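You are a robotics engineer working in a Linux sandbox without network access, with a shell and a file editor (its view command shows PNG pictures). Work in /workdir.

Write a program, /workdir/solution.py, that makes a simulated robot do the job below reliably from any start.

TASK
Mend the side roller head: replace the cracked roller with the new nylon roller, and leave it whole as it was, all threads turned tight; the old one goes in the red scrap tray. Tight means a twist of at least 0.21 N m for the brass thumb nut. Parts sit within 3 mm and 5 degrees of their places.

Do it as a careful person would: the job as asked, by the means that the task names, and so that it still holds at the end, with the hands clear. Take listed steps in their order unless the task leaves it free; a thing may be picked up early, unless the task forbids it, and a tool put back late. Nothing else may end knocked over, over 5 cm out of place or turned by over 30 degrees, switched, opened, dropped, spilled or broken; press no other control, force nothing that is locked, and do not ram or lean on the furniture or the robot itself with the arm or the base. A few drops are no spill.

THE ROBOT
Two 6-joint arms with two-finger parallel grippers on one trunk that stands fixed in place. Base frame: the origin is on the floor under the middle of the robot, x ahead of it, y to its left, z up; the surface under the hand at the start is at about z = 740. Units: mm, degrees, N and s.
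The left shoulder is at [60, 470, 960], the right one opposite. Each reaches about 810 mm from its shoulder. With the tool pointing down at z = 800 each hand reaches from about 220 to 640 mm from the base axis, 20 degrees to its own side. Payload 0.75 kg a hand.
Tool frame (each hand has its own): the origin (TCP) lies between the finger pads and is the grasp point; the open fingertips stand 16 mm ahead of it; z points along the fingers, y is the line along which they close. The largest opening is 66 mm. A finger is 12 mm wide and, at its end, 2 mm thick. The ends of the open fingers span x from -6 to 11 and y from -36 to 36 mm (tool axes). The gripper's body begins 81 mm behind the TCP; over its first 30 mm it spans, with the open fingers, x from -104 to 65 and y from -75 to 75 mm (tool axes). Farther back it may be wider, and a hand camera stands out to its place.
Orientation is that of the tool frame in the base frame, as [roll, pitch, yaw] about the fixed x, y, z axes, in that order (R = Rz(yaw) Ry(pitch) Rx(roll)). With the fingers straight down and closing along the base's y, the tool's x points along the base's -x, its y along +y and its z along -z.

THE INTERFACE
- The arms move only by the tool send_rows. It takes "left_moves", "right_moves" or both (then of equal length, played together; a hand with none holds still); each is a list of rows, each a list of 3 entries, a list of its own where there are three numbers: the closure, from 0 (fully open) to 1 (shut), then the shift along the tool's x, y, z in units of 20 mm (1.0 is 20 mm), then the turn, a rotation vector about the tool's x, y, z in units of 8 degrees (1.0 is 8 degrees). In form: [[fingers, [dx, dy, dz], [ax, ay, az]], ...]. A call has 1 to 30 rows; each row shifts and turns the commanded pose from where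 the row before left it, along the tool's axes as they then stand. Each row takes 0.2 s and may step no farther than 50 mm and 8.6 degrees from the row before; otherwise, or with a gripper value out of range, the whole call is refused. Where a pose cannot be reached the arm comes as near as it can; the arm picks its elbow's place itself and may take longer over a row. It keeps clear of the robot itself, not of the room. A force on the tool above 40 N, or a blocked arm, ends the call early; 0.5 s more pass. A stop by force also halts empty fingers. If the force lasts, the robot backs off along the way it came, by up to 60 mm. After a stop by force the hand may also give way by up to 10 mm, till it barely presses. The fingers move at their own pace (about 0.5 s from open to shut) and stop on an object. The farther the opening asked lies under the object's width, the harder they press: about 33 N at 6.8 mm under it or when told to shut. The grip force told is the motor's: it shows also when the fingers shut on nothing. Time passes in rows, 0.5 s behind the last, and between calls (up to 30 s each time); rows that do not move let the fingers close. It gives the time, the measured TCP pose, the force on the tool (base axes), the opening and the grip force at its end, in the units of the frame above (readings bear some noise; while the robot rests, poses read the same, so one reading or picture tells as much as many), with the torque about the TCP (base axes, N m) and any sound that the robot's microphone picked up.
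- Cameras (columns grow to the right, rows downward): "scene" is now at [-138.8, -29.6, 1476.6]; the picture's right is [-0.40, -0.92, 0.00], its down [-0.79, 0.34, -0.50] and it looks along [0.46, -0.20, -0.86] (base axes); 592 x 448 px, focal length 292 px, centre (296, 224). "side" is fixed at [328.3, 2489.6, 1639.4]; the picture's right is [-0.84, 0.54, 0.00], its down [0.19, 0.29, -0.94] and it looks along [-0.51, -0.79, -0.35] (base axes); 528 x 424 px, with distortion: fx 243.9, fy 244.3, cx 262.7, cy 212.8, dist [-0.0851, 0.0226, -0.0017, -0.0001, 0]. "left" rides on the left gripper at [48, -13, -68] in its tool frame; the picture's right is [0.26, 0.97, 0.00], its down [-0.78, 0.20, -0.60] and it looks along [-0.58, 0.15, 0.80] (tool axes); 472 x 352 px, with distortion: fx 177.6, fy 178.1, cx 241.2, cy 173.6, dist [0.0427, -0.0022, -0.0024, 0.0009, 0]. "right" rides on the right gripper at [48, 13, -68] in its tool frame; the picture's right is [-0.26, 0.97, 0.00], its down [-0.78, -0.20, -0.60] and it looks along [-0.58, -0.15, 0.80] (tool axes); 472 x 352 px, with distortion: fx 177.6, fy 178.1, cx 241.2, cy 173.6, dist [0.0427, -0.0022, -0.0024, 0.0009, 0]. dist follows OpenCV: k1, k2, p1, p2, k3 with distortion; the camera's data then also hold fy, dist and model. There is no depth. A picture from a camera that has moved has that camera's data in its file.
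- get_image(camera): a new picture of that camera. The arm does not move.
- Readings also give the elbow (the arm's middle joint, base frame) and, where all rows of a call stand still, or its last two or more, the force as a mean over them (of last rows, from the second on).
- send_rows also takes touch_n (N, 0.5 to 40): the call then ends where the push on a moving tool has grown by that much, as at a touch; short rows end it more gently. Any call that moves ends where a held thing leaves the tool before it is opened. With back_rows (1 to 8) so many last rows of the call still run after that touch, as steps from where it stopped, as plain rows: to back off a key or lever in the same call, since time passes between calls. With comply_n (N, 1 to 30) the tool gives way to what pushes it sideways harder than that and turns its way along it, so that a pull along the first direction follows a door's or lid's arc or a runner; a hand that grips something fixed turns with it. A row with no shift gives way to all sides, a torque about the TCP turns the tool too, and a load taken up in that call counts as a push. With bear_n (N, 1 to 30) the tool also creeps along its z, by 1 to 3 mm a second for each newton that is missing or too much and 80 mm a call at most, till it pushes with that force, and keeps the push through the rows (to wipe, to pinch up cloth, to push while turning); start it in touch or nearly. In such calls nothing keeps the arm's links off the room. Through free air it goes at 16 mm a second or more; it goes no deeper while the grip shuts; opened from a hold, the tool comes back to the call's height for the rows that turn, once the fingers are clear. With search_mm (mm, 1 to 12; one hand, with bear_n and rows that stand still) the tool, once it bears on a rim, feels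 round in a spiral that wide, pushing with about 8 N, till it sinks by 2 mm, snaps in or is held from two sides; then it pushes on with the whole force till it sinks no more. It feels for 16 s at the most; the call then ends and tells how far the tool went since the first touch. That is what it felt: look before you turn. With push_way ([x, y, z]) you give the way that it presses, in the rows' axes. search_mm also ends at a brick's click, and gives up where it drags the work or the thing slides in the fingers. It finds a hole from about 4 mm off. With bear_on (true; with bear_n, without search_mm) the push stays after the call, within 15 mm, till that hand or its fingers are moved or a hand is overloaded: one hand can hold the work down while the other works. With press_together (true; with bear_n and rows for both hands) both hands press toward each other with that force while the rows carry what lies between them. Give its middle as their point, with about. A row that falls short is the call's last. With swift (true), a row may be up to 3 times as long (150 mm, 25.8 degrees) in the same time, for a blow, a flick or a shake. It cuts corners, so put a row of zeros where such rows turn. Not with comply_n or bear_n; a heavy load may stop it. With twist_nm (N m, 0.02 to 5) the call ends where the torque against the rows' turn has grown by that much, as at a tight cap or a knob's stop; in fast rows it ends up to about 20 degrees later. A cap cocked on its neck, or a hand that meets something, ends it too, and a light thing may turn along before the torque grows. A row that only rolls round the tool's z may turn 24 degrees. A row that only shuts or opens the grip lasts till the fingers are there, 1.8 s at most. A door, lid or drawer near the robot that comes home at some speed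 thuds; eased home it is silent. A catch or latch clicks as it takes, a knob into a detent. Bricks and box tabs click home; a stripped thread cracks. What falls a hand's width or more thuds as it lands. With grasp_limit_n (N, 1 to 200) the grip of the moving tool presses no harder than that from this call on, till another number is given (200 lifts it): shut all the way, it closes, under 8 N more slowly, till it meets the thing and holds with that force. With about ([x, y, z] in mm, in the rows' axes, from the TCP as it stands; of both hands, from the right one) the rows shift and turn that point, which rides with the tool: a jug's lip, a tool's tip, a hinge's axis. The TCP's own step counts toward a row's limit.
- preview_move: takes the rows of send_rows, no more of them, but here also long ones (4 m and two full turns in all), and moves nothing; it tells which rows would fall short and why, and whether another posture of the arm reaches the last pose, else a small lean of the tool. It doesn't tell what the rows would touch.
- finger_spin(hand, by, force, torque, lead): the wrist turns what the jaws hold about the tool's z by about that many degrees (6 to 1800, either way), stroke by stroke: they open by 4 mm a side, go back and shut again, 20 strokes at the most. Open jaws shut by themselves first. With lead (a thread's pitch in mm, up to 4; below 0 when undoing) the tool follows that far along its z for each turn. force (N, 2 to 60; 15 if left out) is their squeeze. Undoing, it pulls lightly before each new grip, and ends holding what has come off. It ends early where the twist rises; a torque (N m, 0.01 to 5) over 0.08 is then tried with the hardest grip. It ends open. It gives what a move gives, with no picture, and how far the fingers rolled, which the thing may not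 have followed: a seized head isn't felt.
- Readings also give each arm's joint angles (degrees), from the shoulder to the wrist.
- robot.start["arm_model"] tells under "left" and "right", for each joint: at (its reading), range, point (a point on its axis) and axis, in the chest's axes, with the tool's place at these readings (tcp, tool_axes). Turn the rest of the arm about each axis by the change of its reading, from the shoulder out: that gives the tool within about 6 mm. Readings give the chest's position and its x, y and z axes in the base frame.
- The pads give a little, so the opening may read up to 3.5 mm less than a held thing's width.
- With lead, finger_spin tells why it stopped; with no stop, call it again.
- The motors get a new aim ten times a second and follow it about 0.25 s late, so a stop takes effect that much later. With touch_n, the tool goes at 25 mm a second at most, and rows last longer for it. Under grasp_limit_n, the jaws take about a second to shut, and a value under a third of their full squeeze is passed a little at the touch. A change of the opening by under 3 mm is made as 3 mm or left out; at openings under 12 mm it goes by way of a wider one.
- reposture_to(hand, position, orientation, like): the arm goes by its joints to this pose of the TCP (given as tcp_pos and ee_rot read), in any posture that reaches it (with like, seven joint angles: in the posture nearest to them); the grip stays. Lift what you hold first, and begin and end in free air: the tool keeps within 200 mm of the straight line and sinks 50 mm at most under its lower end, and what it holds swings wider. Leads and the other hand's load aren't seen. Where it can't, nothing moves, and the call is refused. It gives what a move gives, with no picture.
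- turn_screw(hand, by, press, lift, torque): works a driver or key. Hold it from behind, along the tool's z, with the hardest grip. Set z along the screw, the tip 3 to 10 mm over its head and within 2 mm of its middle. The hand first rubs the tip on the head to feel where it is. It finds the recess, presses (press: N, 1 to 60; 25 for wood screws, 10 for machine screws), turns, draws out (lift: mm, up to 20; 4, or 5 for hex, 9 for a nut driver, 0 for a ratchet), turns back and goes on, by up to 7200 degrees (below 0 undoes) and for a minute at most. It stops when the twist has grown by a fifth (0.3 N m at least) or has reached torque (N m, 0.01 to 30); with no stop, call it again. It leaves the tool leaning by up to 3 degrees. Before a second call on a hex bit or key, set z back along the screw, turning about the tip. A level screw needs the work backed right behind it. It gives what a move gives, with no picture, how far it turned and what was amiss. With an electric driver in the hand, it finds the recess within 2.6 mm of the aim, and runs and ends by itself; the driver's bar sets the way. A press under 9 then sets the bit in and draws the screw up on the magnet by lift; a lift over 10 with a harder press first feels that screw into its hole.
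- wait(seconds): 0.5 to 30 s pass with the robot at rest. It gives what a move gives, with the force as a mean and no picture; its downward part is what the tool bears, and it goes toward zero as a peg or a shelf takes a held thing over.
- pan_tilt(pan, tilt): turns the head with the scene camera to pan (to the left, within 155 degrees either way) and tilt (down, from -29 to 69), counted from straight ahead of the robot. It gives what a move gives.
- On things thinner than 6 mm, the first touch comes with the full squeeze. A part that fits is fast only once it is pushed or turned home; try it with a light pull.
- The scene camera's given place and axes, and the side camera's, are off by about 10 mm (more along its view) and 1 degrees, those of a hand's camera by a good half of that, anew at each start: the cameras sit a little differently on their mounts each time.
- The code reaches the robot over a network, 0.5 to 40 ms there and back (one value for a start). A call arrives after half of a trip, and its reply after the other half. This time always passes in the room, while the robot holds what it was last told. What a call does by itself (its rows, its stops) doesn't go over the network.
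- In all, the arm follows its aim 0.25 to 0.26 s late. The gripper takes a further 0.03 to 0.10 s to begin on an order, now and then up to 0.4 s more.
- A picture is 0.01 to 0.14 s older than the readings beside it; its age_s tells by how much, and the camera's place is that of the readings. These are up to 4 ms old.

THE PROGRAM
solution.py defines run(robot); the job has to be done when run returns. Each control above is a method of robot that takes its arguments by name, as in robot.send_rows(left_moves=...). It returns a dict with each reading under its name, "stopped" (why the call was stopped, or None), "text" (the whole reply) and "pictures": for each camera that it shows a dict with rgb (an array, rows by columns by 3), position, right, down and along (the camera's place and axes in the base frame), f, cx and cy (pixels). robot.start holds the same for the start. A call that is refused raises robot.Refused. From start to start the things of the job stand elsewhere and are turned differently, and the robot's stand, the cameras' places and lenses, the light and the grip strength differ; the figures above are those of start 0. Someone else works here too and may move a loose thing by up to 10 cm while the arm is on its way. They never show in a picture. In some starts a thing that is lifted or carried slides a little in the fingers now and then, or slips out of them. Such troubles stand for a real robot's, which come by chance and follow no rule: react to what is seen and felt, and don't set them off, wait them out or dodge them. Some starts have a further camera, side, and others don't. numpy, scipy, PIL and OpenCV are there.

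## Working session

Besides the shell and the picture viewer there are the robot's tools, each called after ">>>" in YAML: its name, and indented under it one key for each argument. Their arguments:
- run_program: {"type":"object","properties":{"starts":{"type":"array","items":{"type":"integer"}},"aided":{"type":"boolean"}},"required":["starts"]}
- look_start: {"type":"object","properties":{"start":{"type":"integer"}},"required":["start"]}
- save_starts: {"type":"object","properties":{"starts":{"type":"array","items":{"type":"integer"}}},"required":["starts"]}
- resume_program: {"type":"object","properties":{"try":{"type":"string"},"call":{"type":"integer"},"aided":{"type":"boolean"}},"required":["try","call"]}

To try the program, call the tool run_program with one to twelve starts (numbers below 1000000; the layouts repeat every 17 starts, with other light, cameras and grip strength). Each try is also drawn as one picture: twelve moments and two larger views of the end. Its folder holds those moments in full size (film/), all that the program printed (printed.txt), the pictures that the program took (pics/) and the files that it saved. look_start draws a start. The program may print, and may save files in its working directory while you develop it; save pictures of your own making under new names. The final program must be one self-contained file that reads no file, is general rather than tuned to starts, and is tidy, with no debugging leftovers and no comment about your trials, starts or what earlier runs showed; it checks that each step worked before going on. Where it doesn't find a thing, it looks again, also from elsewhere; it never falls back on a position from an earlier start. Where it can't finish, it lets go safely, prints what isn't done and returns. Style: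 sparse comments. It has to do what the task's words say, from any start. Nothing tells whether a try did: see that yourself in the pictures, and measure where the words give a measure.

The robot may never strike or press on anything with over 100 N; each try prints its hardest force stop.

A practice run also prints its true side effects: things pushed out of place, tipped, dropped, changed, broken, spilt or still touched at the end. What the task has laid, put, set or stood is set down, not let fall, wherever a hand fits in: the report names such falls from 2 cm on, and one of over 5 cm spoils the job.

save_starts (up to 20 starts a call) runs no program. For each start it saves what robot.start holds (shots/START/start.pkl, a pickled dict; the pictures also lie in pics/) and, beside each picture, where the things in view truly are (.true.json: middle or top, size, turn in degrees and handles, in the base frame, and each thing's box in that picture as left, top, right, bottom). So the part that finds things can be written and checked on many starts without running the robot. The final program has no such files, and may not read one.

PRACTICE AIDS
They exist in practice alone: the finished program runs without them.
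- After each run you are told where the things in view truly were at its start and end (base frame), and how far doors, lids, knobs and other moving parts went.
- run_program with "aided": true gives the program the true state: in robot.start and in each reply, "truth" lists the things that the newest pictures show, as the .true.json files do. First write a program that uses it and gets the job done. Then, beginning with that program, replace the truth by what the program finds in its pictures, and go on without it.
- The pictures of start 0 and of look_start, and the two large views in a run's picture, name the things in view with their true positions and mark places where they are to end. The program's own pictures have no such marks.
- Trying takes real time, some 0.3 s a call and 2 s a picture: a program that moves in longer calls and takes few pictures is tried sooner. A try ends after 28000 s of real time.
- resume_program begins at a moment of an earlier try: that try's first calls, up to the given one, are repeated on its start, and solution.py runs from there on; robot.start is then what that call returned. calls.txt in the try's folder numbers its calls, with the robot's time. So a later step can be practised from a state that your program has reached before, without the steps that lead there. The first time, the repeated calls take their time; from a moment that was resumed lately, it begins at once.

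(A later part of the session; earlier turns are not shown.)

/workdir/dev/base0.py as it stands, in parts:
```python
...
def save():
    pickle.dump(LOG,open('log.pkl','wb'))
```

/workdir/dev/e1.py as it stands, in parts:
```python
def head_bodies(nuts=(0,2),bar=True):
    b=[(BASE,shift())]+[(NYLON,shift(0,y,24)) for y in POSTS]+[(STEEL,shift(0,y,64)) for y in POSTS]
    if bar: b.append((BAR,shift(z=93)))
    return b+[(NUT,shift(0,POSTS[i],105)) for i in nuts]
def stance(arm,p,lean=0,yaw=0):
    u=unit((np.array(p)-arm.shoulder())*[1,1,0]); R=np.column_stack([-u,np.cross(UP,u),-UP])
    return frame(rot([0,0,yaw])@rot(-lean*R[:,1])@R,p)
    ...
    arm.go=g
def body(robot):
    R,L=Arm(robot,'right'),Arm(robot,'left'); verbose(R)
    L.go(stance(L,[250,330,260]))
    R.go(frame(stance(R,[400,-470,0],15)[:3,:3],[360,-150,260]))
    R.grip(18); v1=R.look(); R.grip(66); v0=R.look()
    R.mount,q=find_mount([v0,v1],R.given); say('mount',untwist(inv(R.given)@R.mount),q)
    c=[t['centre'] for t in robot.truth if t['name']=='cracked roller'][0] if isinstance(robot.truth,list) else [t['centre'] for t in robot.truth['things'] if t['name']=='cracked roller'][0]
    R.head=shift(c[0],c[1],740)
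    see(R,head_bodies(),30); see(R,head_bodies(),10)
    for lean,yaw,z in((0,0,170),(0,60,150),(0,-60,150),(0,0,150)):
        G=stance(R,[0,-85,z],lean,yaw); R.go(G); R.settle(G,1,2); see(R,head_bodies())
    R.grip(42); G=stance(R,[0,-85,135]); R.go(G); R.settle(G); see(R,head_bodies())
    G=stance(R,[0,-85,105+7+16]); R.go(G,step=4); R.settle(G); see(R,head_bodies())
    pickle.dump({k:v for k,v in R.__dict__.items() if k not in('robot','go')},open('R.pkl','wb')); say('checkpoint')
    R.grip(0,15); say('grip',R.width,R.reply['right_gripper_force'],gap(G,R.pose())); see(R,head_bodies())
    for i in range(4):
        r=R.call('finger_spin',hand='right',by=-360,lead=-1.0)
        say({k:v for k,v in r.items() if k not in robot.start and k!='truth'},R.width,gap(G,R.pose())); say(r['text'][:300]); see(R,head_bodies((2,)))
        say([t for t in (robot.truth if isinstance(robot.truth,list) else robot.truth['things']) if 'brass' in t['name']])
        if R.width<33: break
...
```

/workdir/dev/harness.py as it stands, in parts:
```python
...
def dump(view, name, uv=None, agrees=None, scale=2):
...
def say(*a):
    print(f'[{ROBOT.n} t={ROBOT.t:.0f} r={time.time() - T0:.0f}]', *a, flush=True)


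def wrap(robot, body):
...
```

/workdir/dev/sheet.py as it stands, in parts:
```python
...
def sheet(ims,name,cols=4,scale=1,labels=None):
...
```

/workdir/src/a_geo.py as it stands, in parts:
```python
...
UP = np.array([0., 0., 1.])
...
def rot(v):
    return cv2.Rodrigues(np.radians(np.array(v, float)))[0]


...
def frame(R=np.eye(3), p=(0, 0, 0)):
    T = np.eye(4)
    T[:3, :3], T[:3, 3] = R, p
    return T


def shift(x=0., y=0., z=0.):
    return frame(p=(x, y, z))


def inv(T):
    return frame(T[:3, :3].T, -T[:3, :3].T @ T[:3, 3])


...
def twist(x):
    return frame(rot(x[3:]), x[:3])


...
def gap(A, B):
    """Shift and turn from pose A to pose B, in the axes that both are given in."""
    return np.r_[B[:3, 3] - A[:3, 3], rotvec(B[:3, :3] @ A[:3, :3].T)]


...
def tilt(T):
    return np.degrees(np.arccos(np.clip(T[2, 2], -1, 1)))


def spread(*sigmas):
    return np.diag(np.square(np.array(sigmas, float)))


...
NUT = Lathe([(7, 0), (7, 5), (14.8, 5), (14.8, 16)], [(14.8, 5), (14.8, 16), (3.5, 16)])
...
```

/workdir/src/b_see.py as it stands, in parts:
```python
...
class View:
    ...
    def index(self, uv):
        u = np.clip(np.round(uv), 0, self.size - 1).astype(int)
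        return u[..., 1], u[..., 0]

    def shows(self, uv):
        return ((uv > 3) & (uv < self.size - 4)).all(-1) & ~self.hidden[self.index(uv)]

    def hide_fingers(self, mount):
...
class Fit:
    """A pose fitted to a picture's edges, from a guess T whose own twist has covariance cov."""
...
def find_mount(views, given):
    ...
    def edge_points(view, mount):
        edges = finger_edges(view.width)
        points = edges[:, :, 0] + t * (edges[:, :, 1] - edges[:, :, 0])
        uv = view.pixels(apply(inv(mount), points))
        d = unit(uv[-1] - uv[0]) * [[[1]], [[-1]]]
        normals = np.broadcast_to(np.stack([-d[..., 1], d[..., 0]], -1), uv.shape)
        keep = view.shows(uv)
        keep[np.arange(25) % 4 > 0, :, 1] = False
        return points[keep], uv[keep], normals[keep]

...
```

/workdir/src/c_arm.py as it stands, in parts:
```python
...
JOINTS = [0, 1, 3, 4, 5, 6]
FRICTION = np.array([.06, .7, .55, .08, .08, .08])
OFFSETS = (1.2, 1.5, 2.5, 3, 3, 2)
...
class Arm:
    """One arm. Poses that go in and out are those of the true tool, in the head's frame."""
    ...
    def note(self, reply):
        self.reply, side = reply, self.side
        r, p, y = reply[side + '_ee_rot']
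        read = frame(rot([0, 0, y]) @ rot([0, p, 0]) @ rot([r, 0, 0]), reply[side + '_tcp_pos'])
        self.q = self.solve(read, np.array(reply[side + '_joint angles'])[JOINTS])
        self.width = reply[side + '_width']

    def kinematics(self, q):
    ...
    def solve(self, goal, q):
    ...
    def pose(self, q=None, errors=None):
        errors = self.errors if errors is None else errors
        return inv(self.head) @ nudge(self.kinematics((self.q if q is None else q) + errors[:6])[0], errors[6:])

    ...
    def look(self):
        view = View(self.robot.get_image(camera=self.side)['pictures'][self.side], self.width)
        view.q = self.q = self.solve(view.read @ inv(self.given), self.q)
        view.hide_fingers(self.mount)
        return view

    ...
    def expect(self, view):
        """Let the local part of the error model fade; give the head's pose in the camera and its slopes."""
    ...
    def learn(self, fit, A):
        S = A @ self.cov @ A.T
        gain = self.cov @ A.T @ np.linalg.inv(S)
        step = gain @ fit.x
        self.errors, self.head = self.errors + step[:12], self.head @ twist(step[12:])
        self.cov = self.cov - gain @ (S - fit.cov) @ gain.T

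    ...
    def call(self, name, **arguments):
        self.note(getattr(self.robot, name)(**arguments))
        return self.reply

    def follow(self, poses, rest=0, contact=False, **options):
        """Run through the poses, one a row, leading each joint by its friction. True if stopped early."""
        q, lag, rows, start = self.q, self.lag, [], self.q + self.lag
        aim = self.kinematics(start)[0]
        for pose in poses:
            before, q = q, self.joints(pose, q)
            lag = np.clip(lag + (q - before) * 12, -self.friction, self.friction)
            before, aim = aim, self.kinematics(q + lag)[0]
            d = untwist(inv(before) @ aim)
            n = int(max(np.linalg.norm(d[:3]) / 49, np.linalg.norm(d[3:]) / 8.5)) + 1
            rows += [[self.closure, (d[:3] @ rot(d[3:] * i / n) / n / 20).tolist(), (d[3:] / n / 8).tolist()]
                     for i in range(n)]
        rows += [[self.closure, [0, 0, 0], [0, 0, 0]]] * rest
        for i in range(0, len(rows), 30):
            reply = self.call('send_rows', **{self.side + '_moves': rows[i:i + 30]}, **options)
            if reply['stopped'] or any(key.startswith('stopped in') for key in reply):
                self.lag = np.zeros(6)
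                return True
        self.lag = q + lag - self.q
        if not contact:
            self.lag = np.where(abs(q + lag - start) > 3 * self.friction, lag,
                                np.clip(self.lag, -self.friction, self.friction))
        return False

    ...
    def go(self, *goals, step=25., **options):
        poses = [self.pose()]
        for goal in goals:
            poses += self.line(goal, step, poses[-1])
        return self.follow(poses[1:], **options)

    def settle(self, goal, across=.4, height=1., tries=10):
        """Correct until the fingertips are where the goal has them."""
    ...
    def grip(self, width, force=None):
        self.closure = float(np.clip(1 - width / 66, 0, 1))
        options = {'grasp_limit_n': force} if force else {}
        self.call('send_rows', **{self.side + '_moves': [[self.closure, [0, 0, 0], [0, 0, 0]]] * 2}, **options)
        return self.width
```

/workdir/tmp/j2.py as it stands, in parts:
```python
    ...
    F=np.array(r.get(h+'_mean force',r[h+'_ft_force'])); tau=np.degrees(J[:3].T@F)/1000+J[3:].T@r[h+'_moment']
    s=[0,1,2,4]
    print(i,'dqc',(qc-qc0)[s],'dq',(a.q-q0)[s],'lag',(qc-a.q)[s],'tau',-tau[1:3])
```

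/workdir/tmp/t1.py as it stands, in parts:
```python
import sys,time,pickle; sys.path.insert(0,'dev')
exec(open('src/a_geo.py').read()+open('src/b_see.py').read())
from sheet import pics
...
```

```bash
cd /workdir; cat > tmp/j3.py <<'E'
import sys,pickle,types
exec(''.join(open('src/'+f).read() for f in('a_geo.py','b_see.py','c_arm.py')))
np.set_printoptions(precision=2,suppress=True,linewidth=200,sign=' ',floatmode='fixed')
for s in (0,1,8,12,13,14):
  L=pickle.load(open(f'runs/003_start{s}/log.pkl','rb'))
  for h in('right','left'):
    a=Arm(types.SimpleNamespace(start=L[0][2]),h); C=a.kinematics(a.q)[0]; qc=a.q; D=[];E=[]
    for i,(n,k,r) in enumerate(L[1:],1):
        if n!='send_rows' or h+'_moves' not in k: continue
        Cs=[C]
        for g,d,an in k[h+'_moves']:
            C=C@frame(rot(np.array(an)*8),np.array(d)*20)
            if np.abs(d).sum()+np.abs(an).sum()>0: Cs.append(C)
        a.note(r); q0=qc; qc=a.solve(C,a.q)
        if len(Cs)>1:
            last=qc-a.solve(Cs[-2],qc); D.append(np.where((abs(qc-q0)>2)&(abs(last)>.25)&(last*(qc-q0)>0),np.sign(last),0)); E.append(qc-a.q)
    D=np.array(D);E=np.array(E)
    f=lambda sg:np.array([np.median(E[D[:,j]==sg,j]) if (D[:,j]==sg).any() else np.nan for j in range(6)])
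    print(s,h[0],'half',(f(1)-f(-1))/2,'mid',(f(1)+f(-1))/2)
E
python3 tmp/j3.py
```

```text
0 r half [ 0.08  0.50  0.36  0.13  0.13  0.18] mid [-0.12 -0.16  0.02  0.45 -0.11 -0.19]
0 l half [-0.01  0.48  0.22  0.05  0.07  0.03] mid [-0.00 -0.22 -0.02 -0.24 -0.14  0.02]
1 r half [ 0.04  0.53  0.35  0.06  0.17  0.19] mid [ 0.02 -0.09 -0.11 -0.07  0.11  0.03]
1 l half [-0.01  0.23  0.32  0.16  0.07  0.05] mid [-0.03 -0.05  0.13 -0.22 -0.08  0.15]
8 r half [-0.04  0.44  0.22  0.07  0.32  0.02] mid [-0.08 -0.20  0.01  0.12 -0.17  0.02]
8 l half [ 0.01  0.45  0.08  0.07  0.11  0.09] mid [-0.06 -0.38  0.30 -0.22 -0.32  0.14]
12 r half [ 0.12  0.45  0.32  0.20  0.20  0.16] mid [ 0.06 -0.25  0.13  0.08 -0.18 -0.00]
12 l half [ 0.06  0.18  0.13  0.18  0.15  0.18] mid [ 0.09  0.29 -0.18 -0.21  0.04  0.09]
13 r half [ 0.13  0.62  0.45  0.12  0.28  0.27] mid [ 0.08 -0.13 -0.01 -0.09 -0.09  0.15]
13 l half [ 0.02  0.29  0.23  0.11  0.17  0.08] mid [ 0.02 -0.00  0.02 -0.19 -0.05  0.05]
14 r half [ 0.09  0.61  0.27  0.06  0.31  0.11] mid [-0.05 -0.17 -0.04  0.37 -0.02 -0.11]
14 l half [ 0.08  0.32  0.15  0.16 -0.00  0.27] mid [ 0.03 -0.02  0.15 -0.25 -0.27  0.12]
```

```bash
cd /workdir && python3 - <<'E'
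import re
s=open('src/c_arm.py').read()
s=s.replace("FRICTION = np.array([.06, .7, .55, .08, .08, .08])","FRICTION = np.array([.08, .5, .2, .1, .1, .1])")
s=s.replace("(q - before) * 12,","(q - before) * 5,")
open('src/c_arm.py','w').write(s)
s=open('src/b_see.py').read()
s=s.replace("        keep = view.shows(uv)\n        keep[np.arange","        keep = view.inside(uv)\n        keep[np.arange")
s=s.replace("""    def shows(self, uv):
        return ((uv > 3) & (uv < self.size - 4)).all(-1) & ~self.hidden[self.index(uv)]
""","""    def inside(self, uv):
        return ((uv > 3) & (uv < self.size - 4)).all(-1)

    def shows(self, uv):
        return self.inside(uv) & ~self.hidden[self.index(uv)]
""")
open('src/b_see.py','w').write(s)
s=open('dev/e1.py').read()
s=s.replace("for i in range(4):","for i in range(2):").replace("say(r['text'][:300]); ","say(r['text'][-400:] if 0 else r['stopped']); ")
s=s.replace("R.settle(G,1,2); ","")
open('dev/e1.py','w').write(s)
E
cat src/a_geo.py src/b_see.py src/c_arm.py dev/harness.py dev/e1.py > solution.py
```

```text
(no output)
```

>>> run_program:
  starts: [0]
  aided: true

```text
start 0: the program ran to its end; ended at 156 s after 47 calls; force stops 0; side effects: none; picture: runs/009_start0/film.png
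truly, at the start (base frame, mm): nylon roller middle [450.0, 65.0, 784.0], turned -90.0 degrees; steel roller middle [450.0, 65.0, 818.0], turned -90.0 degrees; nylon roller middle [344.0, 52.0, 760.0], turned 110.0 degrees; steel roller middle [450.0, -20.0, 818.0], turned -90.0 degrees; nylon roller middle [450.0, -105.0, 784.0], turned -90.0 degrees; steel roller middle [450.0, -105.0, 818.0], turned -90.0 degrees; tie bar middle [450.0, -20.0, 839.0], turned -90.0 degrees; brass thumb nut middle [450.0, 65.0, 853.0], turned -90.0 degrees; brass thumb nut middle [450.0, -105.0, 853.0], turned -90.0 degrees; cracked roller middle [450.0, -20.0, 784.0], turned -90.0 degrees; former scrap top [465.0, -295.0, 744.0], turned -90.0 degrees; red scrap tray middle [465.0, -295.0, 755.0], turned -90.0 degrees; roller leaflet middle [774.0, -105.0, 873.0], turned -80.0 degrees
truly, at the end (base frame, mm): nylon roller middle [450.0, 65.0, 784.0], turned -90.0 degrees; steel roller middle [450.0, 65.0, 818.0], turned -90.0 degrees; nylon roller middle [344.0, 52.0, 760.0], turned 110.0 degrees; steel roller middle [450.0, -20.0, 818.0], turned -90.0 degrees; nylon roller middle [450.0, -105.0, 784.0], turned -90.0 degrees; steel roller middle [450.0, -105.0, 818.0], turned -90.0 degrees; tie bar middle [450.0, -20.0, 839.0], turned -90.0 degrees; brass thumb nut middle [450.0, 65.0, 853.0], turned -90.0 degrees; brass thumb nut middle [450.0, -105.0, 855.0], turned -89.0 degrees; cracked roller middle [450.0, -20.0, 784.0], turned -90.0 degrees; former scrap top [465.0, -295.0, 744.0], turned -90.0 degrees; red scrap tray middle [465.0, -295.0, 755.0], turned -90.0 degrees; hose spigot middle [433.0, 386.0, 765.0], turned -90.0 degrees; roller leaflet middle [774.0,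 -105.0, 873.0], turned -80.0 degrees; drain plug middle [443.0, 458.0, 765.0], turned -90.0 degrees; black thumb nut middle [510.0, 386.0, 756.0], turned 90.0 degrees
```

```bash
cd /workdir; cat runs/009_start0/out.txt | cut -c1-420; tail -5 runs/009_start0/calls.txt | cut -c1-600
```

```text
[2 t=4 r=2]   go [ 360. -150.  260.] err [-0.2   0.4  -1.6  -0.19  0.1   0.15] F [3.1, 4.0, 0.8] 
[6 t=7 r=5] mount [-0.46 -0.53 14.51 -0.14  0.1  -0.3 ] 0.956140350877193
[7 t=7 r=6] see  q 0.81 1103 x [ 8.43 -1.81  0.18 -0.96 -2.22  1.13] sur 1.2
[8 t=7 r=6] see  q 0.8 1102 x [-0.12  0.18  0.04  0.01  0.    0.02] sur 0.6
[9 t=10 r=7]   go [  0. -85. 170.] err [-0.54 -1.78 -3.13 -0.14  0.29 -0.29] F [-4.1, -3.8, -0.7] 
[10 t=10 r=8] see  q 0.84 427 x [0.48 1.4  1.79 0.1  0.28 0.19] sur 2.8
[11 t=12 r=9]   go [  0. -85. 150.] err [-0.55  0.63 -0.32 -0.57  0.3  -0.04] F [-3.1, -2.9, 0.0] 
[12 t=12 r=10] see  q 0.87 893 x [-0.74 -0.07 -0.05 -0.17 -0.01 -0.05] sur 1.5
[13 t=16 r=12]   go [  0. -85. 150.] err [-0.99  0.55 -7.64 -0.46  0.19  0.37] F [2.5, 1.3, -0.9] 
[14 t=16 r=12] see  q 0.82 392 x [-0.06 -0.57 -0.02 -0.11  0.24 -0.33] sur 2.3
[15 t=19 r=13]   go [  0. -85. 150.] err [-1.51  1.45 -0.55 -0.2   0.15  0.05] F [2.0, 2.2, -2.0] 
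[16 t=19 r=14] see  q 0.86 404 x [-0.13  0.47 -0.   -0.08  0.01  0.14] sur 1.4
[18 t=21 r=15]   go [  0. -85. 135.] err [ 2.98  0.41  7.89  0.59 -0.58 -0.18] F [1.1, 0.6, 1.5] 
[19 t=22 r=15]   go [  0. -85. 135.] err [ 1.15 -2.06 -1.02 -0.04 -0.22 -0.01] F [-0.3, -0.8, 2.0] 
[20 t=22 r=16]   go [  0. -85. 135.] err [-2.99 -1.12 -3.89 -0.67  0.45  0.02] F [-4.6, -3.7, 0.8] 
[21 t=23 r=16]   go [  0. -85. 135.] err [-1.03  1.74 -2.89  0.09 -0.07 -0.01] F [3.1, 2.4, -0.9] 
[22 t=24 r=17]   go [  0. -85. 135.] err [-1.17 -0.33 -0.98 -0.31  0.37  0.03] F [-0.8, -1.3, -1.9] 
[23 t=25 r=17]   go [  0. -85. 135.] err [-0.46 -0.04 -0.78 -0.17  0.22  0.12] F [0.8, 1.9, -0.6] 
[24 t=25 r=18]   go [  0. -85. 135.] err [ 1.06  0.04 -0.29  0.11 -0.08  0.11] F [2.0, 3.0, -0.8] 
[25 t=26 r=18]   go [  0. -85. 135.] err [ 1.56 -0.16 -0.2   0.11 -0.08  0.01] F [5.1, 5.1, -1.9] 
[26 t=27 r=18]   go [  0. -85. 135.] err [ 0.76 -1.16 -0.91  0.03 -0.15 -0.01] F [4.2, 5.1, -0.4] 
[27 t=28 r=19]   go [  0. -85. 135.] err [-1.77 -0.53 -0.99 -0.31  0.22  0.12] F [-0.1, -0.1, -1.2] 
[28 t=28 r=19]   go [  0. -85. 135.] err [-1.03  1.95  1.64  0.25  0.07  0.12] F [-0.1, 1.0, -0.7] 
[29 t=28 r=20] see  q 0.84 375 x [ 0.3   1.61  0.49  0.19 -0.02  0.1 ] sur 3.6
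[30 t=29 r=20]   go [  0. -85. 128.] err [ 1.03  2.11  6.64  0.67 -0.42 -0.01] F [-0.4, -1.0, 0.8] 
[31 t=30 r=21]   go [  0. -85. 128.] err [ 1.08  0.28  0.7   0.1  -0.41  0.08] F [0.7, 1.0, 1.4] 
[32 t=31 r=21]   go [  0. -85. 128.] err [ 0.78  0.28  0.1   0.02 -0.33 -0.12] F [-0.8, -1.1, 0.3] 
[33 t=32 r=21]   go [  0. -85. 128.] err [-0.52 -0.47 -1.23  0.12  0.3  -0.01] F [-1.8, -2.3, -0.3] 
[34 t=32 r=22]   go [  0. -85. 128.] err [-1.06 -1.84 -1.23 -0.36  0.67  0.01] F [-4.6, -3.5, -0.9] 
[35 t=33 r=22]   go [  0. -85. 128.] err [ 1.15 -0.82 -0.92 -0.39 -0.18 -0.01] F [1.2, 1.2, -0.1] 
[36 t=34 r=23]   go [  0. -85. 128.] err [ 0.76 -0.62 -2.9  -0.12 -0.19 -0.13] F [4.0, 3.9, -0.1] 
[37 t=34 r=23]   go [  0. -85. 128.] err [-0.65 -0.4  -2.37 -0.18  0.03 -0.12] F [1.5, 2.2, -1.5] 
[38 t=35 r=23]   go [  0. -85. 128.] err [-2.14 -0.16 -2.21 -0.09  0.52 -0.11] F [-0.2, -0.2, -1.2] 
[39 t=36 r=24]   go [  0. -85. 128.] err [-0.41  0.62  0.86  0.18  0.09 -0.01] F [1.8, 1.4, -1.8] 
[40 t=37 r=24]   go [  0. -85. 128.] err [-0.11  0.41  1.04  0.18 -0.05 -0.01] F [2.5, 2.6, 0.4] 
[41 t=37 r=25] see  q 0.83 364 x [-0.44 -1.4  -0.15 -0.14  0.01  0.01] sur 3.8
[41 t=37 r=25] checkpoint
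[42 t=38 r=26] grip 28.8 12.3 [0.48 0.38 1.4  0.05 0.08 0.19]
[43 t=38 r=27] see  q 0.84 349 x [-0.06 -0.13 -0.05 -0.04 -0.   -0.  ] sur 0.5
[44 t=99 r=73] {'left_mean force': [0.06, -0.13, 0.06], 'right_mean force': [-0.96, -1.2, 0.09], 'fingers rolled': -360.0, 'strokes': 4} 66.0 [ 2.96  4.5  -6.85  1.31 -0.4  14.43]
[44 t=99 r=73] None
[45 t=99 r=74] see  q 0.72 404 x [ 0.18 -0.32 -0.13 -0.09  0.17 -0.07] sur 1.7
[45 t=99 r=74] [{'name': 'brass thumb nut', 'centre': [450.0, 65.0, 853.0], 'size': [30.0, 30.0, 16.0], 'yaw': -90.0, 'tilt': 0, 'foot_top_z': [845.0, 861.0]}, {'name': 'brass thumb nut', 'centre': [450.0, -105.0, 854.0], 'size': [30.0, 30.0, 16.0], 'yaw': -88.0, 'tilt': 0, 'foot_top_z': [846.0, 862.0]}]
[46 t=156 r=114] {'left_mean force': [-0.24, -0.3, 0.01], 'right_mean force': [1.19, 1.05, 0.56], 'fingers rolled': -360.0, 'strokes': 4} 66.0 [-0.15  0.25  1.25  1.82 -0.85 12.3 ]
[46 t=156 r=114] None
[47 t=156 r=115] see  q 0.74 420 x [-0.35  0.3   0.12  0.02  0.16  0.04] sur 1.3
[47 t=156 r=115] [{'name': 'brass thumb nut', 'centre': [450.0, 65.0, 853.0], 'size': [30.0, 30.0, 16.0], 'yaw': -90.0, 'tilt': 0, 'foot_top_z': [845.0, 861.0]}, {'name': 'brass thumb nut', 'centre': [450.0, -105.0, 855.0], 'size': [30.0, 30.0, 16.0], 'yaw': -89.0, 'tilt': 0, 'foot_top_z': [847.0, 863.0]}]
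43 38.5 s get_image
44 99.0 s finger_spin
45 99.0 s get_image
46 155.9 s finger_spin
47 155.9 s get_image
```

```bash
cd /workdir; sed -i 's/s=\[0,1,2,4\]/s=[0,1,2,3,4]/' tmp/j2.py; python3 tmp/j2.py runs/009_start0 right | sed -n 8,33p
```

```text
15 dqc [-0.26 -0.61 -0.74  0.23  0.90] dq [-0.04 -0.41 -0.60  0.24  0.98] lag [-0.18 -1.43  0.04  0.33 -0.17] tau [-0.91  0.13]
17 dqc [ 0.00  0.00 -0.00  0.00  0.00] dq [ 0.00 -0.08  0.04 -0.00 -0.07] lag [-0.18 -1.35  0.00  0.33 -0.10] tau [-0.74  0.07]
18 dqc [-0.15  1.76  1.93 -0.25 -2.68] dq [-0.36  0.22  0.98 -0.01 -2.21] lag [ 0.02  0.19  0.95  0.10 -0.57] tau [ 0.86  0.72]
19 dqc [ 0.20  0.54  0.56 -0.04 -0.28] dq [ 0.02  0.35  1.11 -0.22 -0.76] lag [ 0.21  0.38  0.41  0.28 -0.09] tau [ 1.01  0.38]
20 dqc [ 0.18  0.18 -0.52  0.20  0.48] dq [ 0.38  0.36 -0.09  0.00  0.64] lag [ 0.01  0.20 -0.03  0.47 -0.26] tau [-0.02 -1.30]
21 dqc [-0.21 -1.01 -0.42  0.19 -0.37] dq [ 0.01 -0.00 -0.20  0.20 -0.70] lag [-0.20 -0.81 -0.25  0.46  0.07] tau [-0.24  0.69]
22 dqc [-0.21 -0.17 -0.25 -0.12  0.74] dq [-0.15  0.02 -0.41  0.01  0.98] lag [-0.25 -1.00 -0.09  0.33 -0.18] tau [-1.06 -0.87]
23 dqc [-0.05 -0.19  0.40 -0.08 -0.65] dq [-0.03 -0.01 -0.02 -0.00 -0.17] lag [-0.28 -1.19  0.33  0.26 -0.65] tau [-0.26  0.24]
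24 dqc [-0.02 -0.19  0.19 -0.02 -0.27] dq [-0.10 -0.09  0.06 -0.00 -0.38] lag [-0.19 -1.28  0.45  0.23 -0.55] tau [-0.20  0.65]
25 dqc [ 0.16 -0.10  0.13 -0.03  0.20] dq [-0.05  0.05 -0.11  0.00  0.06] lag [ 0.02 -1.43  0.69  0.20 -0.41] tau [-0.48  1.32]
26 dqc [ 0.14 -0.15  0.23 -0.03  0.04] dq [ 0.02 -0.26  0.61 -0.11 -0.35] lag [ 0.14 -1.33  0.31  0.28 -0.02] tau [ 0.33  1.65]
27 dqc [ 0.12  0.64 -0.39  0.20  0.39] dq [ 0.23  0.09 -0.14  0.00  0.56] lag [ 0.02 -0.77  0.06  0.47 -0.18] tau [-0.57 -0.30]
28 dqc [-0.16  0.13 -0.23  0.08 -0.36] dq [ 0.03 -0.03 -0.46  0.31 -0.01] lag [-0.16 -0.61  0.28  0.24 -0.54] tau [-0.39 -0.10]
30 dqc [-0.09  0.81  0.71 -0.14 -1.12] dq [-0.12  0.07  0.24  0.10 -1.11] lag [-0.14  0.14  0.76  0.00 -0.55] tau [ 0.25 -0.13]
31 dqc [-0.02  0.51  0.36 -0.21 -0.11] dq [ 0.00  0.39  0.44 -0.42 -0.44] lag [-0.16  0.26  0.68  0.22 -0.23] tau [ 0.74  0.62]
32 dqc [-0.02  0.11 -0.40  0.22  0.32] dq [ 0.02  0.07 -0.02 -0.00  0.05] lag [-0.20  0.29  0.30  0.44  0.04] tau [ 0.12 -0.20]
33 dqc [-0.04  0.04 -0.05  0.22  0.27] dq [-0.15  0.06  0.15  0.52  0.18] lag [-0.09  0.27  0.10  0.13  0.13] tau [-0.35 -0.81]
34 dqc [ 0.16 -0.13 -0.21 -0.30  0.09] dq [-0.03  0.18 -0.32 -0.10  0.75] lag [ 0.10 -0.04  0.21 -0.06 -0.52] tau [-0.93 -1.75]
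35 dqc [ 0.14 -0.87  0.41 -0.21 -0.66] dq [ 0.14  0.04 -0.13 -0.62 -0.50] lag [ 0.09 -0.95  0.75  0.35 -0.68] tau [ 0.06  0.39]
36 dqc [-0.02 -0.23  0.25  0.42 -0.16] dq [-0.03 -0.07  0.52  0.20 -0.65] lag [ 0.10 -1.11  0.48  0.57 -0.19] tau [ 0.40  1.44]
37 dqc [ 0.02 -0.17 -0.40  0.22  0.49] dq [ 0.08 -0.07  0.03  0.11  0.24] lag [ 0.04 -1.20  0.05  0.69  0.06] tau [-0.47  0.37]
38 dqc [-0.16 -0.09 -0.30  0.12  0.25] dq [-0.02  0.02 -0.06  0.42  0.34] lag [-0.10 -1.31 -0.18  0.39 -0.04] tau [-0.61 -0.37]
39 dqc [-0.04 -0.11 -0.24 -0.30 -0.20] dq [-0.03 -0.18 -0.27 -0.10 -0.05] lag [-0.11 -1.24 -0.15  0.19 -0.19] tau [-0.82  0.04]
40 dqc [-0.00  0.45  0.19 -0.20 -0.04] dq [-0.00 -0.07  0.10 -0.10 -0.13] lag [-0.11 -0.72 -0.06  0.09 -0.10] tau [ 0.47  1.04]
42 dqc [-0.00  0.00 -0.00  0.00  0.00] dq [-0.07  0.05 -0.17 -0.10  0.41] lag [-0.04 -0.77  0.11  0.19 -0.52] tau [-0.11  0.25]
44 dqc [ 0.00 -0.00  0.00 -0.00 -0.00] dq [-0.12  0.68  0.37  0.71 -2.15] lag [ 0.07 -1.45 -0.26 -0.52  1.63] tau [-0.04 -0.34]
```

```bash
cd /workdir && python3 - <<'E'
s=open('dev/e1.py').read()
s=s[:s.index('def body')]
open('dev/common.py','w').write(s+'''
def things(name):
    t=ROBOT.truth; t=t if isinstance(t,list) else t['things']
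    return [(a['centre'],a['yaw'],a['tilt']) for a in t if name in a['name']]
def extra(r): return {k:v for k,v in r.items() if k not in ROBOT.start and k!='truth' and 'mean' not in k}
''')
E
cat > dev/e3.py <<'E'
def body(robot):
    R=Arm.__new__(Arm); R.__dict__.update(pickle.load(open('/workdir/runs/009_start0/R.pkl','rb'))); R.robot=robot
    Z=[0,0,0]
    def rows(rs,**k): return R.call('send_rows',right_moves=rs,**k)
    R.grip(40); G=stance(R,[0,-85,128])
    rows([[R.closure,Z,[0,0,3]]]*7)
    for i in range(18):
        G1=shift(z=i*.93)@G@twist([0,0,0,0,0,168]); 
        for k in range(3):
            d=gap(G1,R.pose())
            if np.hypot(*d[:2])<1.2 and abs(d[2])<1.5: break
            R.go(G1)
        say('pre',gap(G1,R.pose()),k)
        R.closure=.72
        r=rows([[R.closure,Z,Z]]+[[R.closure,Z,[0,0,-3]]]*14); G2=G1@twist([0,0,0,0,0,-336])
        say('stroke',i,gap(G2,R.pose()),R.width,r['right_gripper_force'],r['right_ft_force'],r['right_moment'],r['stopped'],extra(r))
        z0=R.pose()[2,3]
        if i>=2:
            r=rows([[R.closure,[0,0,-.25],Z]]*3+[[R.closure,Z,Z]]*2); say('pull',R.pose()[2,3]-z0,r['right_mean force'],R.width)
            if R.pose()[2,3]-z0>3.5: break
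            rows([[R.closure,[0,0,.375],Z]]*2)
        R.closure=1-40/66
        rows([[R.closure,Z,Z]]+[[R.closure,Z,[0,0,3]]]*14)
        v=R.look(); dump(v,f'n{i}'); say(things('brass')[-1])
    v=R.look(); dump(v,'free'); say(things('brass'))
    R.go(shift(z=25)@R.pose()); v=R.look(); dump(v,'free2',scale=3)
    rows([[R.closure,Z,[0,0,3]]]*7); R.go(shift(z=10)@R.pose()); v=R.look(); dump(v,'free3',scale=3)
    pickle.dump({k:v for k,v in R.__dict__.items() if k not in('robot','go')},open('R.pkl','wb')); say('checkpoint')
def run(robot): wrap(robot,body)
E
cat src/a_geo.py src/b_see.py src/c_arm.py dev/harness.py dev/common.py dev/e3.py > solution.py
```

```text
(no output)
```

>>> resume_program:
  try: "009_start0"
  call: 41
  aided: true

```text
start 0: the program ran to its end; ended at 110 s after 45 calls; force stops 0; side effects: former nut is still touched; picture: runs/010_start0/film.png
truly, at the start (base frame, mm): nylon roller middle [450.0, 65.0, 784.0], turned -90.0 degrees; steel roller middle [450.0, 65.0, 818.0], turned -90.0 degrees; nylon roller middle [344.0, 52.0, 760.0], turned 110.0 degrees; steel roller middle [450.0, -20.0, 818.0], turned -90.0 degrees; nylon roller middle [450.0, -105.0, 784.0], turned -90.0 degrees; steel roller middle [450.0, -105.0, 818.0], turned -90.0 degrees; tie bar middle [450.0, -20.0, 839.0], turned -90.0 degrees; brass thumb nut middle [450.0, 65.0, 853.0], turned -90.0 degrees; brass thumb nut middle [450.0, -105.0, 853.0], turned -90.0 degrees; cracked roller middle [450.0, -20.0, 784.0], turned -90.0 degrees; former scrap top [465.0, -295.0, 744.0], turned -90.0 degrees; red scrap tray middle [465.0, -295.0, 755.0], turned -90.0 degrees; roller leaflet middle [774.0, -105.0, 873.0], turned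 -80.0 degrees
truly, at the end (base frame, mm): nylon roller middle [450.0, 65.0, 784.0], turned -90.0 degrees; steel roller middle [450.0, 65.0, 818.0], turned -90.0 degrees; nylon roller middle [344.0, 52.0, 760.0], turned 110.0 degrees; steel roller middle [450.0, -20.0, 818.0], turned -90.0 degrees; nylon roller middle [450.0, -105.0, 784.0], turned -90.0 degrees; steel roller middle [450.0, -105.0, 818.0], turned -90.0 degrees; tie bar middle [450.0, -20.0, 839.0], turned -90.0 degrees; brass thumb nut middle [450.0, 65.0, 853.0], turned -90.0 degrees; brass thumb nut middle [446.0, -106.0, 906.0], turned -84.0 degrees; cracked roller middle [450.0, -20.0, 784.0], turned -90.0 degrees; former scrap top [465.0, -295.0, 744.0], turned -90.0 degrees; red scrap tray middle [465.0, -295.0, 755.0], turned -90.0 degrees; hose spigot middle [433.0, 386.0, 765.0], turned -90.0 degrees; drain plug middle [443.0, 458.0, 765.0], turned -90.0 degrees; roller leaflet middle [774.0, -105.0, 873.0], turned -80.0 degrees; black thumb nut middle [510.0, 386.0, 756.0], turned 90.0 degrees
```

```bash
cd /workdir; ls runs | tail -2; cat runs/010*/out.txt | cut -c1-220
```

```text
009_start0
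010_start0
[4 t=41 r=22] pre [-0.1   0.48 -0.5   0.17  0.02 -0.14] 2
[5 t=45 r=26] stroke 0 [ 0.31 -0.02  0.5   0.37 -0.12 -1.06] 29.0 32.8 [2.0, 1.5, 0.4] [0.28, 0.06, -0.04] None {"right joints allow a turn about the tool's z of": [340.0, 0.0]}
[7 t=49 r=29] ([450.0, -105.0, 854.0], -115.0, 0)
[7 t=49 r=29] pre [-0.54 -0.59 -0.4   0.11 -0.19 -0.12] 0
[8 t=52 r=33] stroke 1 [-0.31 -0.41  0.67  0.19  0.   -0.95] 28.2 31.3 [-0.5, -1.0, 0.3] [0.18, -0.08, -0.03] None {"right joints allow a turn about the tool's z of": [340.0, 0.0]}
[10 t=56 r=36] ([450.0, -105.0, 855.0], -138.0, 0)
[10 t=56 r=36] pre [-1.11 -0.37 -0.99  0.16 -0.1  -0.06] 0
[11 t=60 r=40] stroke 2 [-0.51 -0.41 -0.16  0.18  0.01 -0.95] 28.2 32.9 [0.1, 1.4, 3.4] [0.02, 0.04, -0.03] None {"right joints allow a turn about the tool's z of": [340.0, 0.0]}
[12 t=62 r=41] pull 1.411634572846424 [6.39, 5.34, -20.09] 28.2
[15 t=66 r=45] ([450.0, -105.0, 856.0], -164.0, 0)
[16 t=67 r=46] pre [-0.52 -0.03 -0.21 -0.03 -0.08 -0.22] 1
[17 t=70 r=49] stroke 3 [-0.34 -0.42  1.08 -0.18  0.03 -1.12] 28.5 33.1 [-3.6, -3.4, 2.0] [0.22, -0.04, -0.06] None {"right joints allow a turn about the tool's z of": [340.0, 0.0]}
[18 t=72 r=51] pull 1.128695557015135 [2.15, 1.61, -15.49] 28.2
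[21 t=76 r=55] ([450.0, -105.0, 858.0], 167.0, 0)
[23 t=78 r=56] pre [-0.33  0.38 -1.03 -0.22  0.17 -0.2 ] 2
[24 t=82 r=60] stroke 4 [-0.11 -0.22  0.56  0.15 -0.13 -0.94] 28.8 33.1 [5.9, 4.4, 0.4] [-0.02, 0.15, -0.02] None {"right joints allow a turn about the tool's z of": [340.0, 0.0]}
[25 t=83 r=61] pull 1.6159065664983245 [7.42, 6.4, -20.89] 28.2
[28 t=88 r=65] ([450.0, -105.0, 859.0], 137.0, 0)
[30 t=90 r=66] pre [ 0.65 -0.34 -0.6  -0.38 -0.08  0.01] 2
[31 t=93 r=70] stroke 5 [ 0.96  0.36  0.2  -0.34 -0.08 -0.61] 28.2 33.3 [-6.2, -4.4, 0.4] [0.14, -0.05, -0.01] None {"right joints allow a turn about the tool's z of": [340.0, 0.0]}
[32 t=95 r=71] pull 0.22370387471721642 [1.34, 1.73, -15.88] 28.2
[35 t=99 r=75] ([450.0, -105.0, 860.0], 109.0, 0)
[37 t=101 r=76] pre [-1.12  0.21  0.15  0.12  0.3  -0.2 ] 2
[38 t=105 r=79] stroke 6 [-0.62 -0.49  1.24  0.06  0.25 -0.3 ] 28.8 32.3 [3.3, 3.3, -0.4] [-0.06, 0.04, -0.01] None {"right joints allow a turn about the tool's z of": [340.0, 0.0]}
[39 t=106 r=81] pull 8.811457342414428 [0.59, 0.6, -2.91] 28.8
[40 t=106 r=82] [([450.0, 65.0, 853.0], -90.0, 0), ([447.0, -107.0, 870.0], 84.0, 0)]
[45 t=110 r=87] checkpoint
```

```bash
cd /workdir/runs/010_start0; python3 - <<'E'
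from PIL import Image
ims=[Image.open(n+'.jpg') for n in('n5','free','free2','free3')]
ims=[i.resize((1416,1056),Image.BICUBIC).crop((300,0,1200,700)) for i in ims]
W=Image.new('RGB',(1800,1400))
for k,i in enumerate(ims): W.paste(i,((k%2)*900,(k//2)*700))
W.save('/workdir/tmp/sheet.png')
E
```

```text
(no output)
```

View /workdir/tmp/sheet.png

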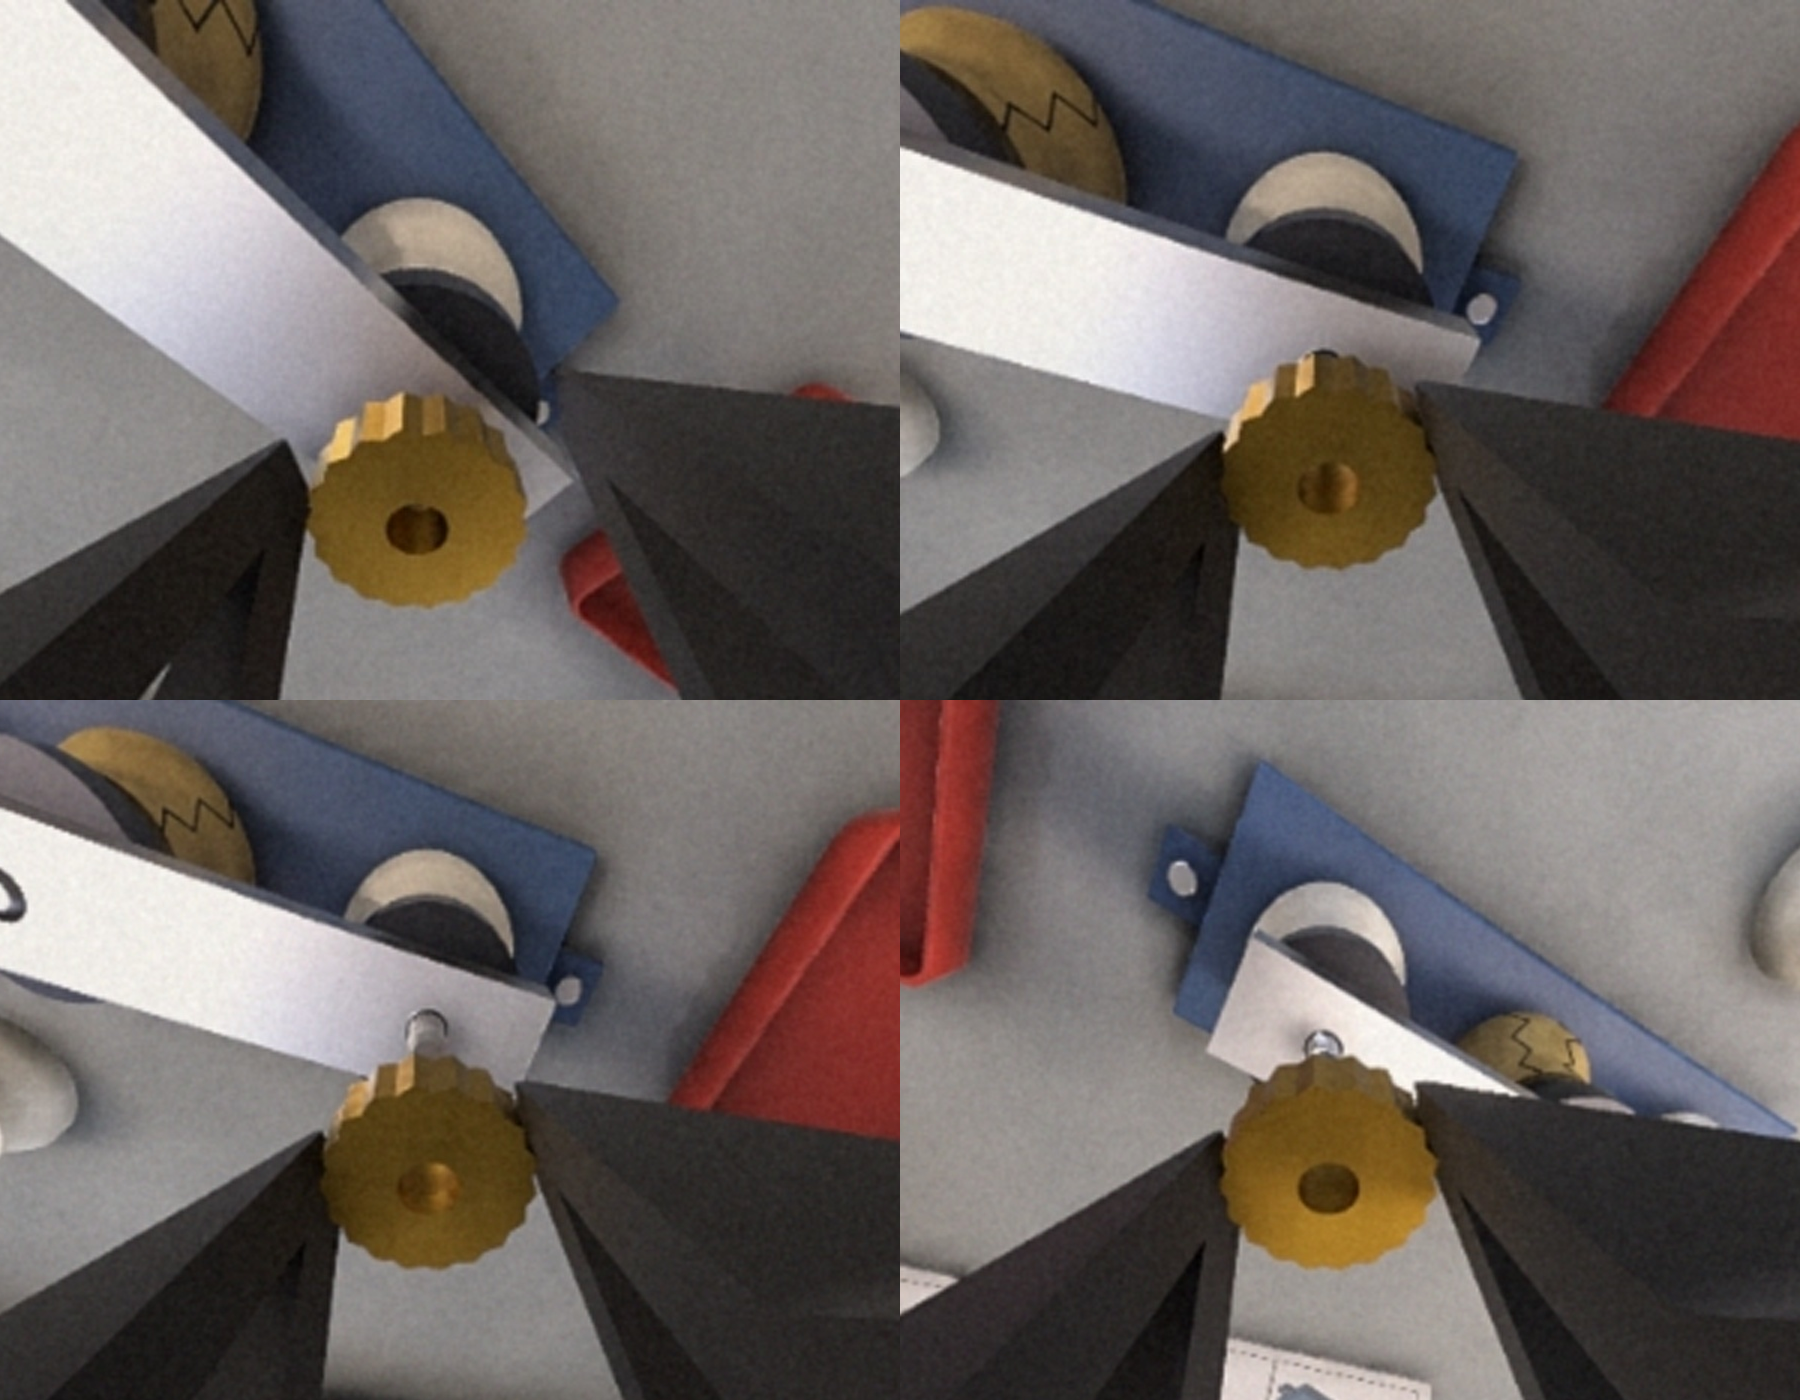

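```bash
cd /workdir && tail -2 runs/010_start0/calls.txt; sed -i 's/NUT = Lathe.*/NUT = Lathe([(7, 0), (7, 5), (14.6, 5), (14.6, 16)], [(14.6, 5), (14.6, 16), (4.3, 16)])/' src/a_geo.py
cat >> dev/common.py <<'E'
def load(robot,path):
    R=Arm.__new__(Arm); R.__dict__.update(pickle.load(open('/workdir/runs/'+path,'rb'))); R.robot=robot; R.friction=FRICTION; return R
def store(R,name='R.pkl'):
    pickle.dump({k:v for k,v in R.__dict__.items() if k not in('robot','go')},open(name,'wb')); say('checkpoint',name)
def inhand(R,v,shape,held,cov=spread(1.5,1,1.5,3,3,1)):
    f=Fit(v,inv(R.mount)@held,cov,[(shape,shift())],slide=6); dump(v,f'h{ROBOT.n:03d}',f.uv,f.agrees,3)
    say('inhand',round(f.quality,2),f.x); return R.mount@f.T
E
cat > dev/e4.py <<'E'
def body(robot):
    R=load(robot,'010_start0/R.pkl'); Z=[0,0,0]
    def rows(rs,**k): return R.call('send_rows',right_moves=rs,**k)
    held=frame(rot([180,0,0]),[0,0,23])
    def seeh():
        nonlocal held
        v=R.look(); held=inhand(R,v,NUT,held); T,A=R.expect(v)
        f=Fit(v,T,A@R.cov@A.T,head_bodies((2,)),covers=[(NUT,inv(R.mount)@held)],slide=4); R.learn(f,A); say('see',round(f.quality,2),f.x); dump(v,f'v{ROBOT.n:03d}',f.uv,f.agrees,3)
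    seeh(); seeh(); say(held)
    # side views of the stud
    for yaw,lean in((0,35),(-45,35)):
        R.go(shift(z=20)@R.pose()); R.go(stance(R,[0,-85,185],lean,yaw)@shift(x=-15)); seeh()
    R.go(stance(R,[0,-85,175])); seeh()
    for off in([0,0],[1,0],[0,1],[-1,0],[0,-1],[2,0],[0,2],[-2,0],[0,-3],[0,0]):
        N=R.pose()@held; N=frame(rot(np.degrees(np.cross(N[:3,2],UP)))@N[:3,:3],[off[0],-85+off[1],0])
        at=lambda z: shift(z=z)@N@inv(held)
        R.go(at(140)); 
        for z in(132,127,124): R.go(at(z),step=3)
        p0=(R.pose()@held)[:3,3]
        st=R.go(at(104),step=2,touch_n=4,contact=True); P=R.pose()@held
        say('off',off,'before',p0-[0,-85,0],'after',P[:3,3]-[0,-85,0],round(tilt(P),1),st,R.reply['right_ft_force'])
        v=R.look(); dump(v,f'o{ROBOT.n}'); say(things('brass')[-1])
        if off==[0,0] and ROBOT.n>40: break
        R.go(shift(z=22)@R.pose(),step=5)
    store(R)
def run(robot): wrap(robot,body)
E
cat src/a_geo.py src/b_see.py src/c_arm.py dev/harness.py dev/common.py dev/e4.py > solution.py
```

```text
85 110.0 s send_rows
86 110.0 s get_image
```

>>> resume_program:
  try: "010_start0"
  call: 86
  aided: true

```text
start 0: the program ran to its end; ended at 116 s after 8 calls; force stops 0; side effects: former nut is still touched; picture: runs/011_start0/film.png
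truly, at the start (base frame, mm): nylon roller middle [450.0, 65.0, 784.0], turned -90.0 degrees; steel roller middle [450.0, 65.0, 818.0], turned -90.0 degrees; nylon roller middle [344.0, 52.0, 760.0], turned 110.0 degrees; steel roller middle [450.0, -20.0, 818.0], turned -90.0 degrees; nylon roller middle [450.0, -105.0, 784.0], turned -90.0 degrees; steel roller middle [450.0, -105.0, 818.0], turned -90.0 degrees; tie bar middle [450.0, -20.0, 839.0], turned -90.0 degrees; brass thumb nut middle [450.0, 65.0, 853.0], turned -90.0 degrees; brass thumb nut middle [450.0, -105.0, 853.0], turned -90.0 degrees; cracked roller middle [450.0, -20.0, 784.0], turned -90.0 degrees; former scrap top [465.0, -295.0, 744.0], turned -90.0 degrees; red scrap tray middle [465.0, -295.0, 755.0], turned -90.0 degrees; roller leaflet middle [774.0, -105.0, 873.0], turned -80.0 degrees
truly, at the end (base frame, mm): nylon roller middle [450.0, 65.0, 784.0], turned -90.0 degrees; steel roller middle [450.0, 65.0, 818.0], turned -90.0 degrees; nylon roller middle [344.0, 52.0, 760.0], turned 110.0 degrees; steel roller middle [450.0, -20.0, 818.0], turned -90.0 degrees; nylon roller middle [450.0, -105.0, 784.0], turned -90.0 degrees; steel roller middle [450.0, -105.0, 818.0], turned -90.0 degrees; tie bar middle [450.0, -20.0, 839.0], turned -90.0 degrees; brass thumb nut middle [450.0, 65.0, 853.0], turned -90.0 degrees; brass thumb nut middle [472.0, -105.0, 928.0], turned -124.0 degrees; cracked roller middle [450.0, -20.0, 784.0], turned -90.0 degrees; former scrap top [465.0, -295.0, 744.0], turned -90.0 degrees; red scrap tray middle [465.0, -295.0, 755.0], turned -90.0 degrees; hose spigot middle [433.0, 386.0, 765.0], turned -90.0 degrees; drain plug middle [443.0, 458.0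, 765.0], turned -90.0 degrees; roller leaflet middle [774.0, -105.0, 873.0], turned -80.0 degrees; black thumb nut middle [510.0, 386.0, 756.0], turned 90.0 degrees
f,A); say('see',round(f.quality,2),f.x); dump(v,f'v{ROBOT.n:03d}',f.uv,f.agrees,3)
                                                                                                                                                                 ^^^^
AttributeError: 'Fit' object has no attribute 'uv'
```

```bash
cd /workdir; cat runs/011*/out.txt | cut -c1-220; ls runs/011*/
```

```text
[1 t=110 r=62] inhand 0.76 [ 0.5  -0.07  0.92  0.34 -0.44 -0.  ]
[1 t=110 r=62] see 0.84 [-0.07 -0.15  0.15 -0.05  0.08 -0.03]
[2 t=110 r=62] inhand 0.76 [ 0.19  0.04  0.17  0.19 -0.65  0.  ]
[2 t=110 r=62] see 0.84 [ 0.11  0.14  0.05  0.01 -0.01 -0.  ]
[2 t=110 r=62] [[ 1.   -0.   -0.02  0.69]
 [ 0.   -1.    0.01  0.03]
 [-0.02 -0.01 -1.   21.91]
 [ 0.    0.    0.    1.  ]]
[5 t=113 r=65] inhand 0.8 [ 0.12 -0.06  0.09  0.   -0.13 -0.  ]
[5 t=113 r=65] see 0.86 [ 1.61  0.63  0.43  0.15 -0.23 -0.24]
[8 t=116 r=68] inhand 0.73 [-0.    0.34  0.03  1.12  0.25  0.  ]
[8 t=116 r=68] see 0.0 [0. 0. 0. 0. 0. 0.]
Traceback (most recent call last):
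  File "solution.py", line 559, in wrap
    body(ROBOT)
    ~~~~^^^^^^^
  File "solution.py", line 607, in body
    R.go(shift(z=20)@R.pose()); R.go(stance(R,[0,-85,185],lean,yaw)@shift(x=-15)); seeh()
                                                                                   ~~~~^^
  File "solution.py", line 603, in seeh
    f=Fit(v,T,A@R.cov@A.T,head_bodies((2,)),covers=[(NUT,inv(R.mount)@held)],slide=4); R.learn(f,A); say('see',round(f.quality,2),f.x); dump(v,f'v{ROBOT.n:03d}',f.uv,f.agrees,3)
                                                                                                                                                                 ^^^^
AttributeError: 'Fit' object has no attribute 'uv'
calls.txt
film
film.png
h001.jpg
h002.jpg
h005.jpg
h008.jpg
log.pkl
out.txt
pics
printed.txt
solution.py
v001.jpg
v002.jpg
v005.jpg
```

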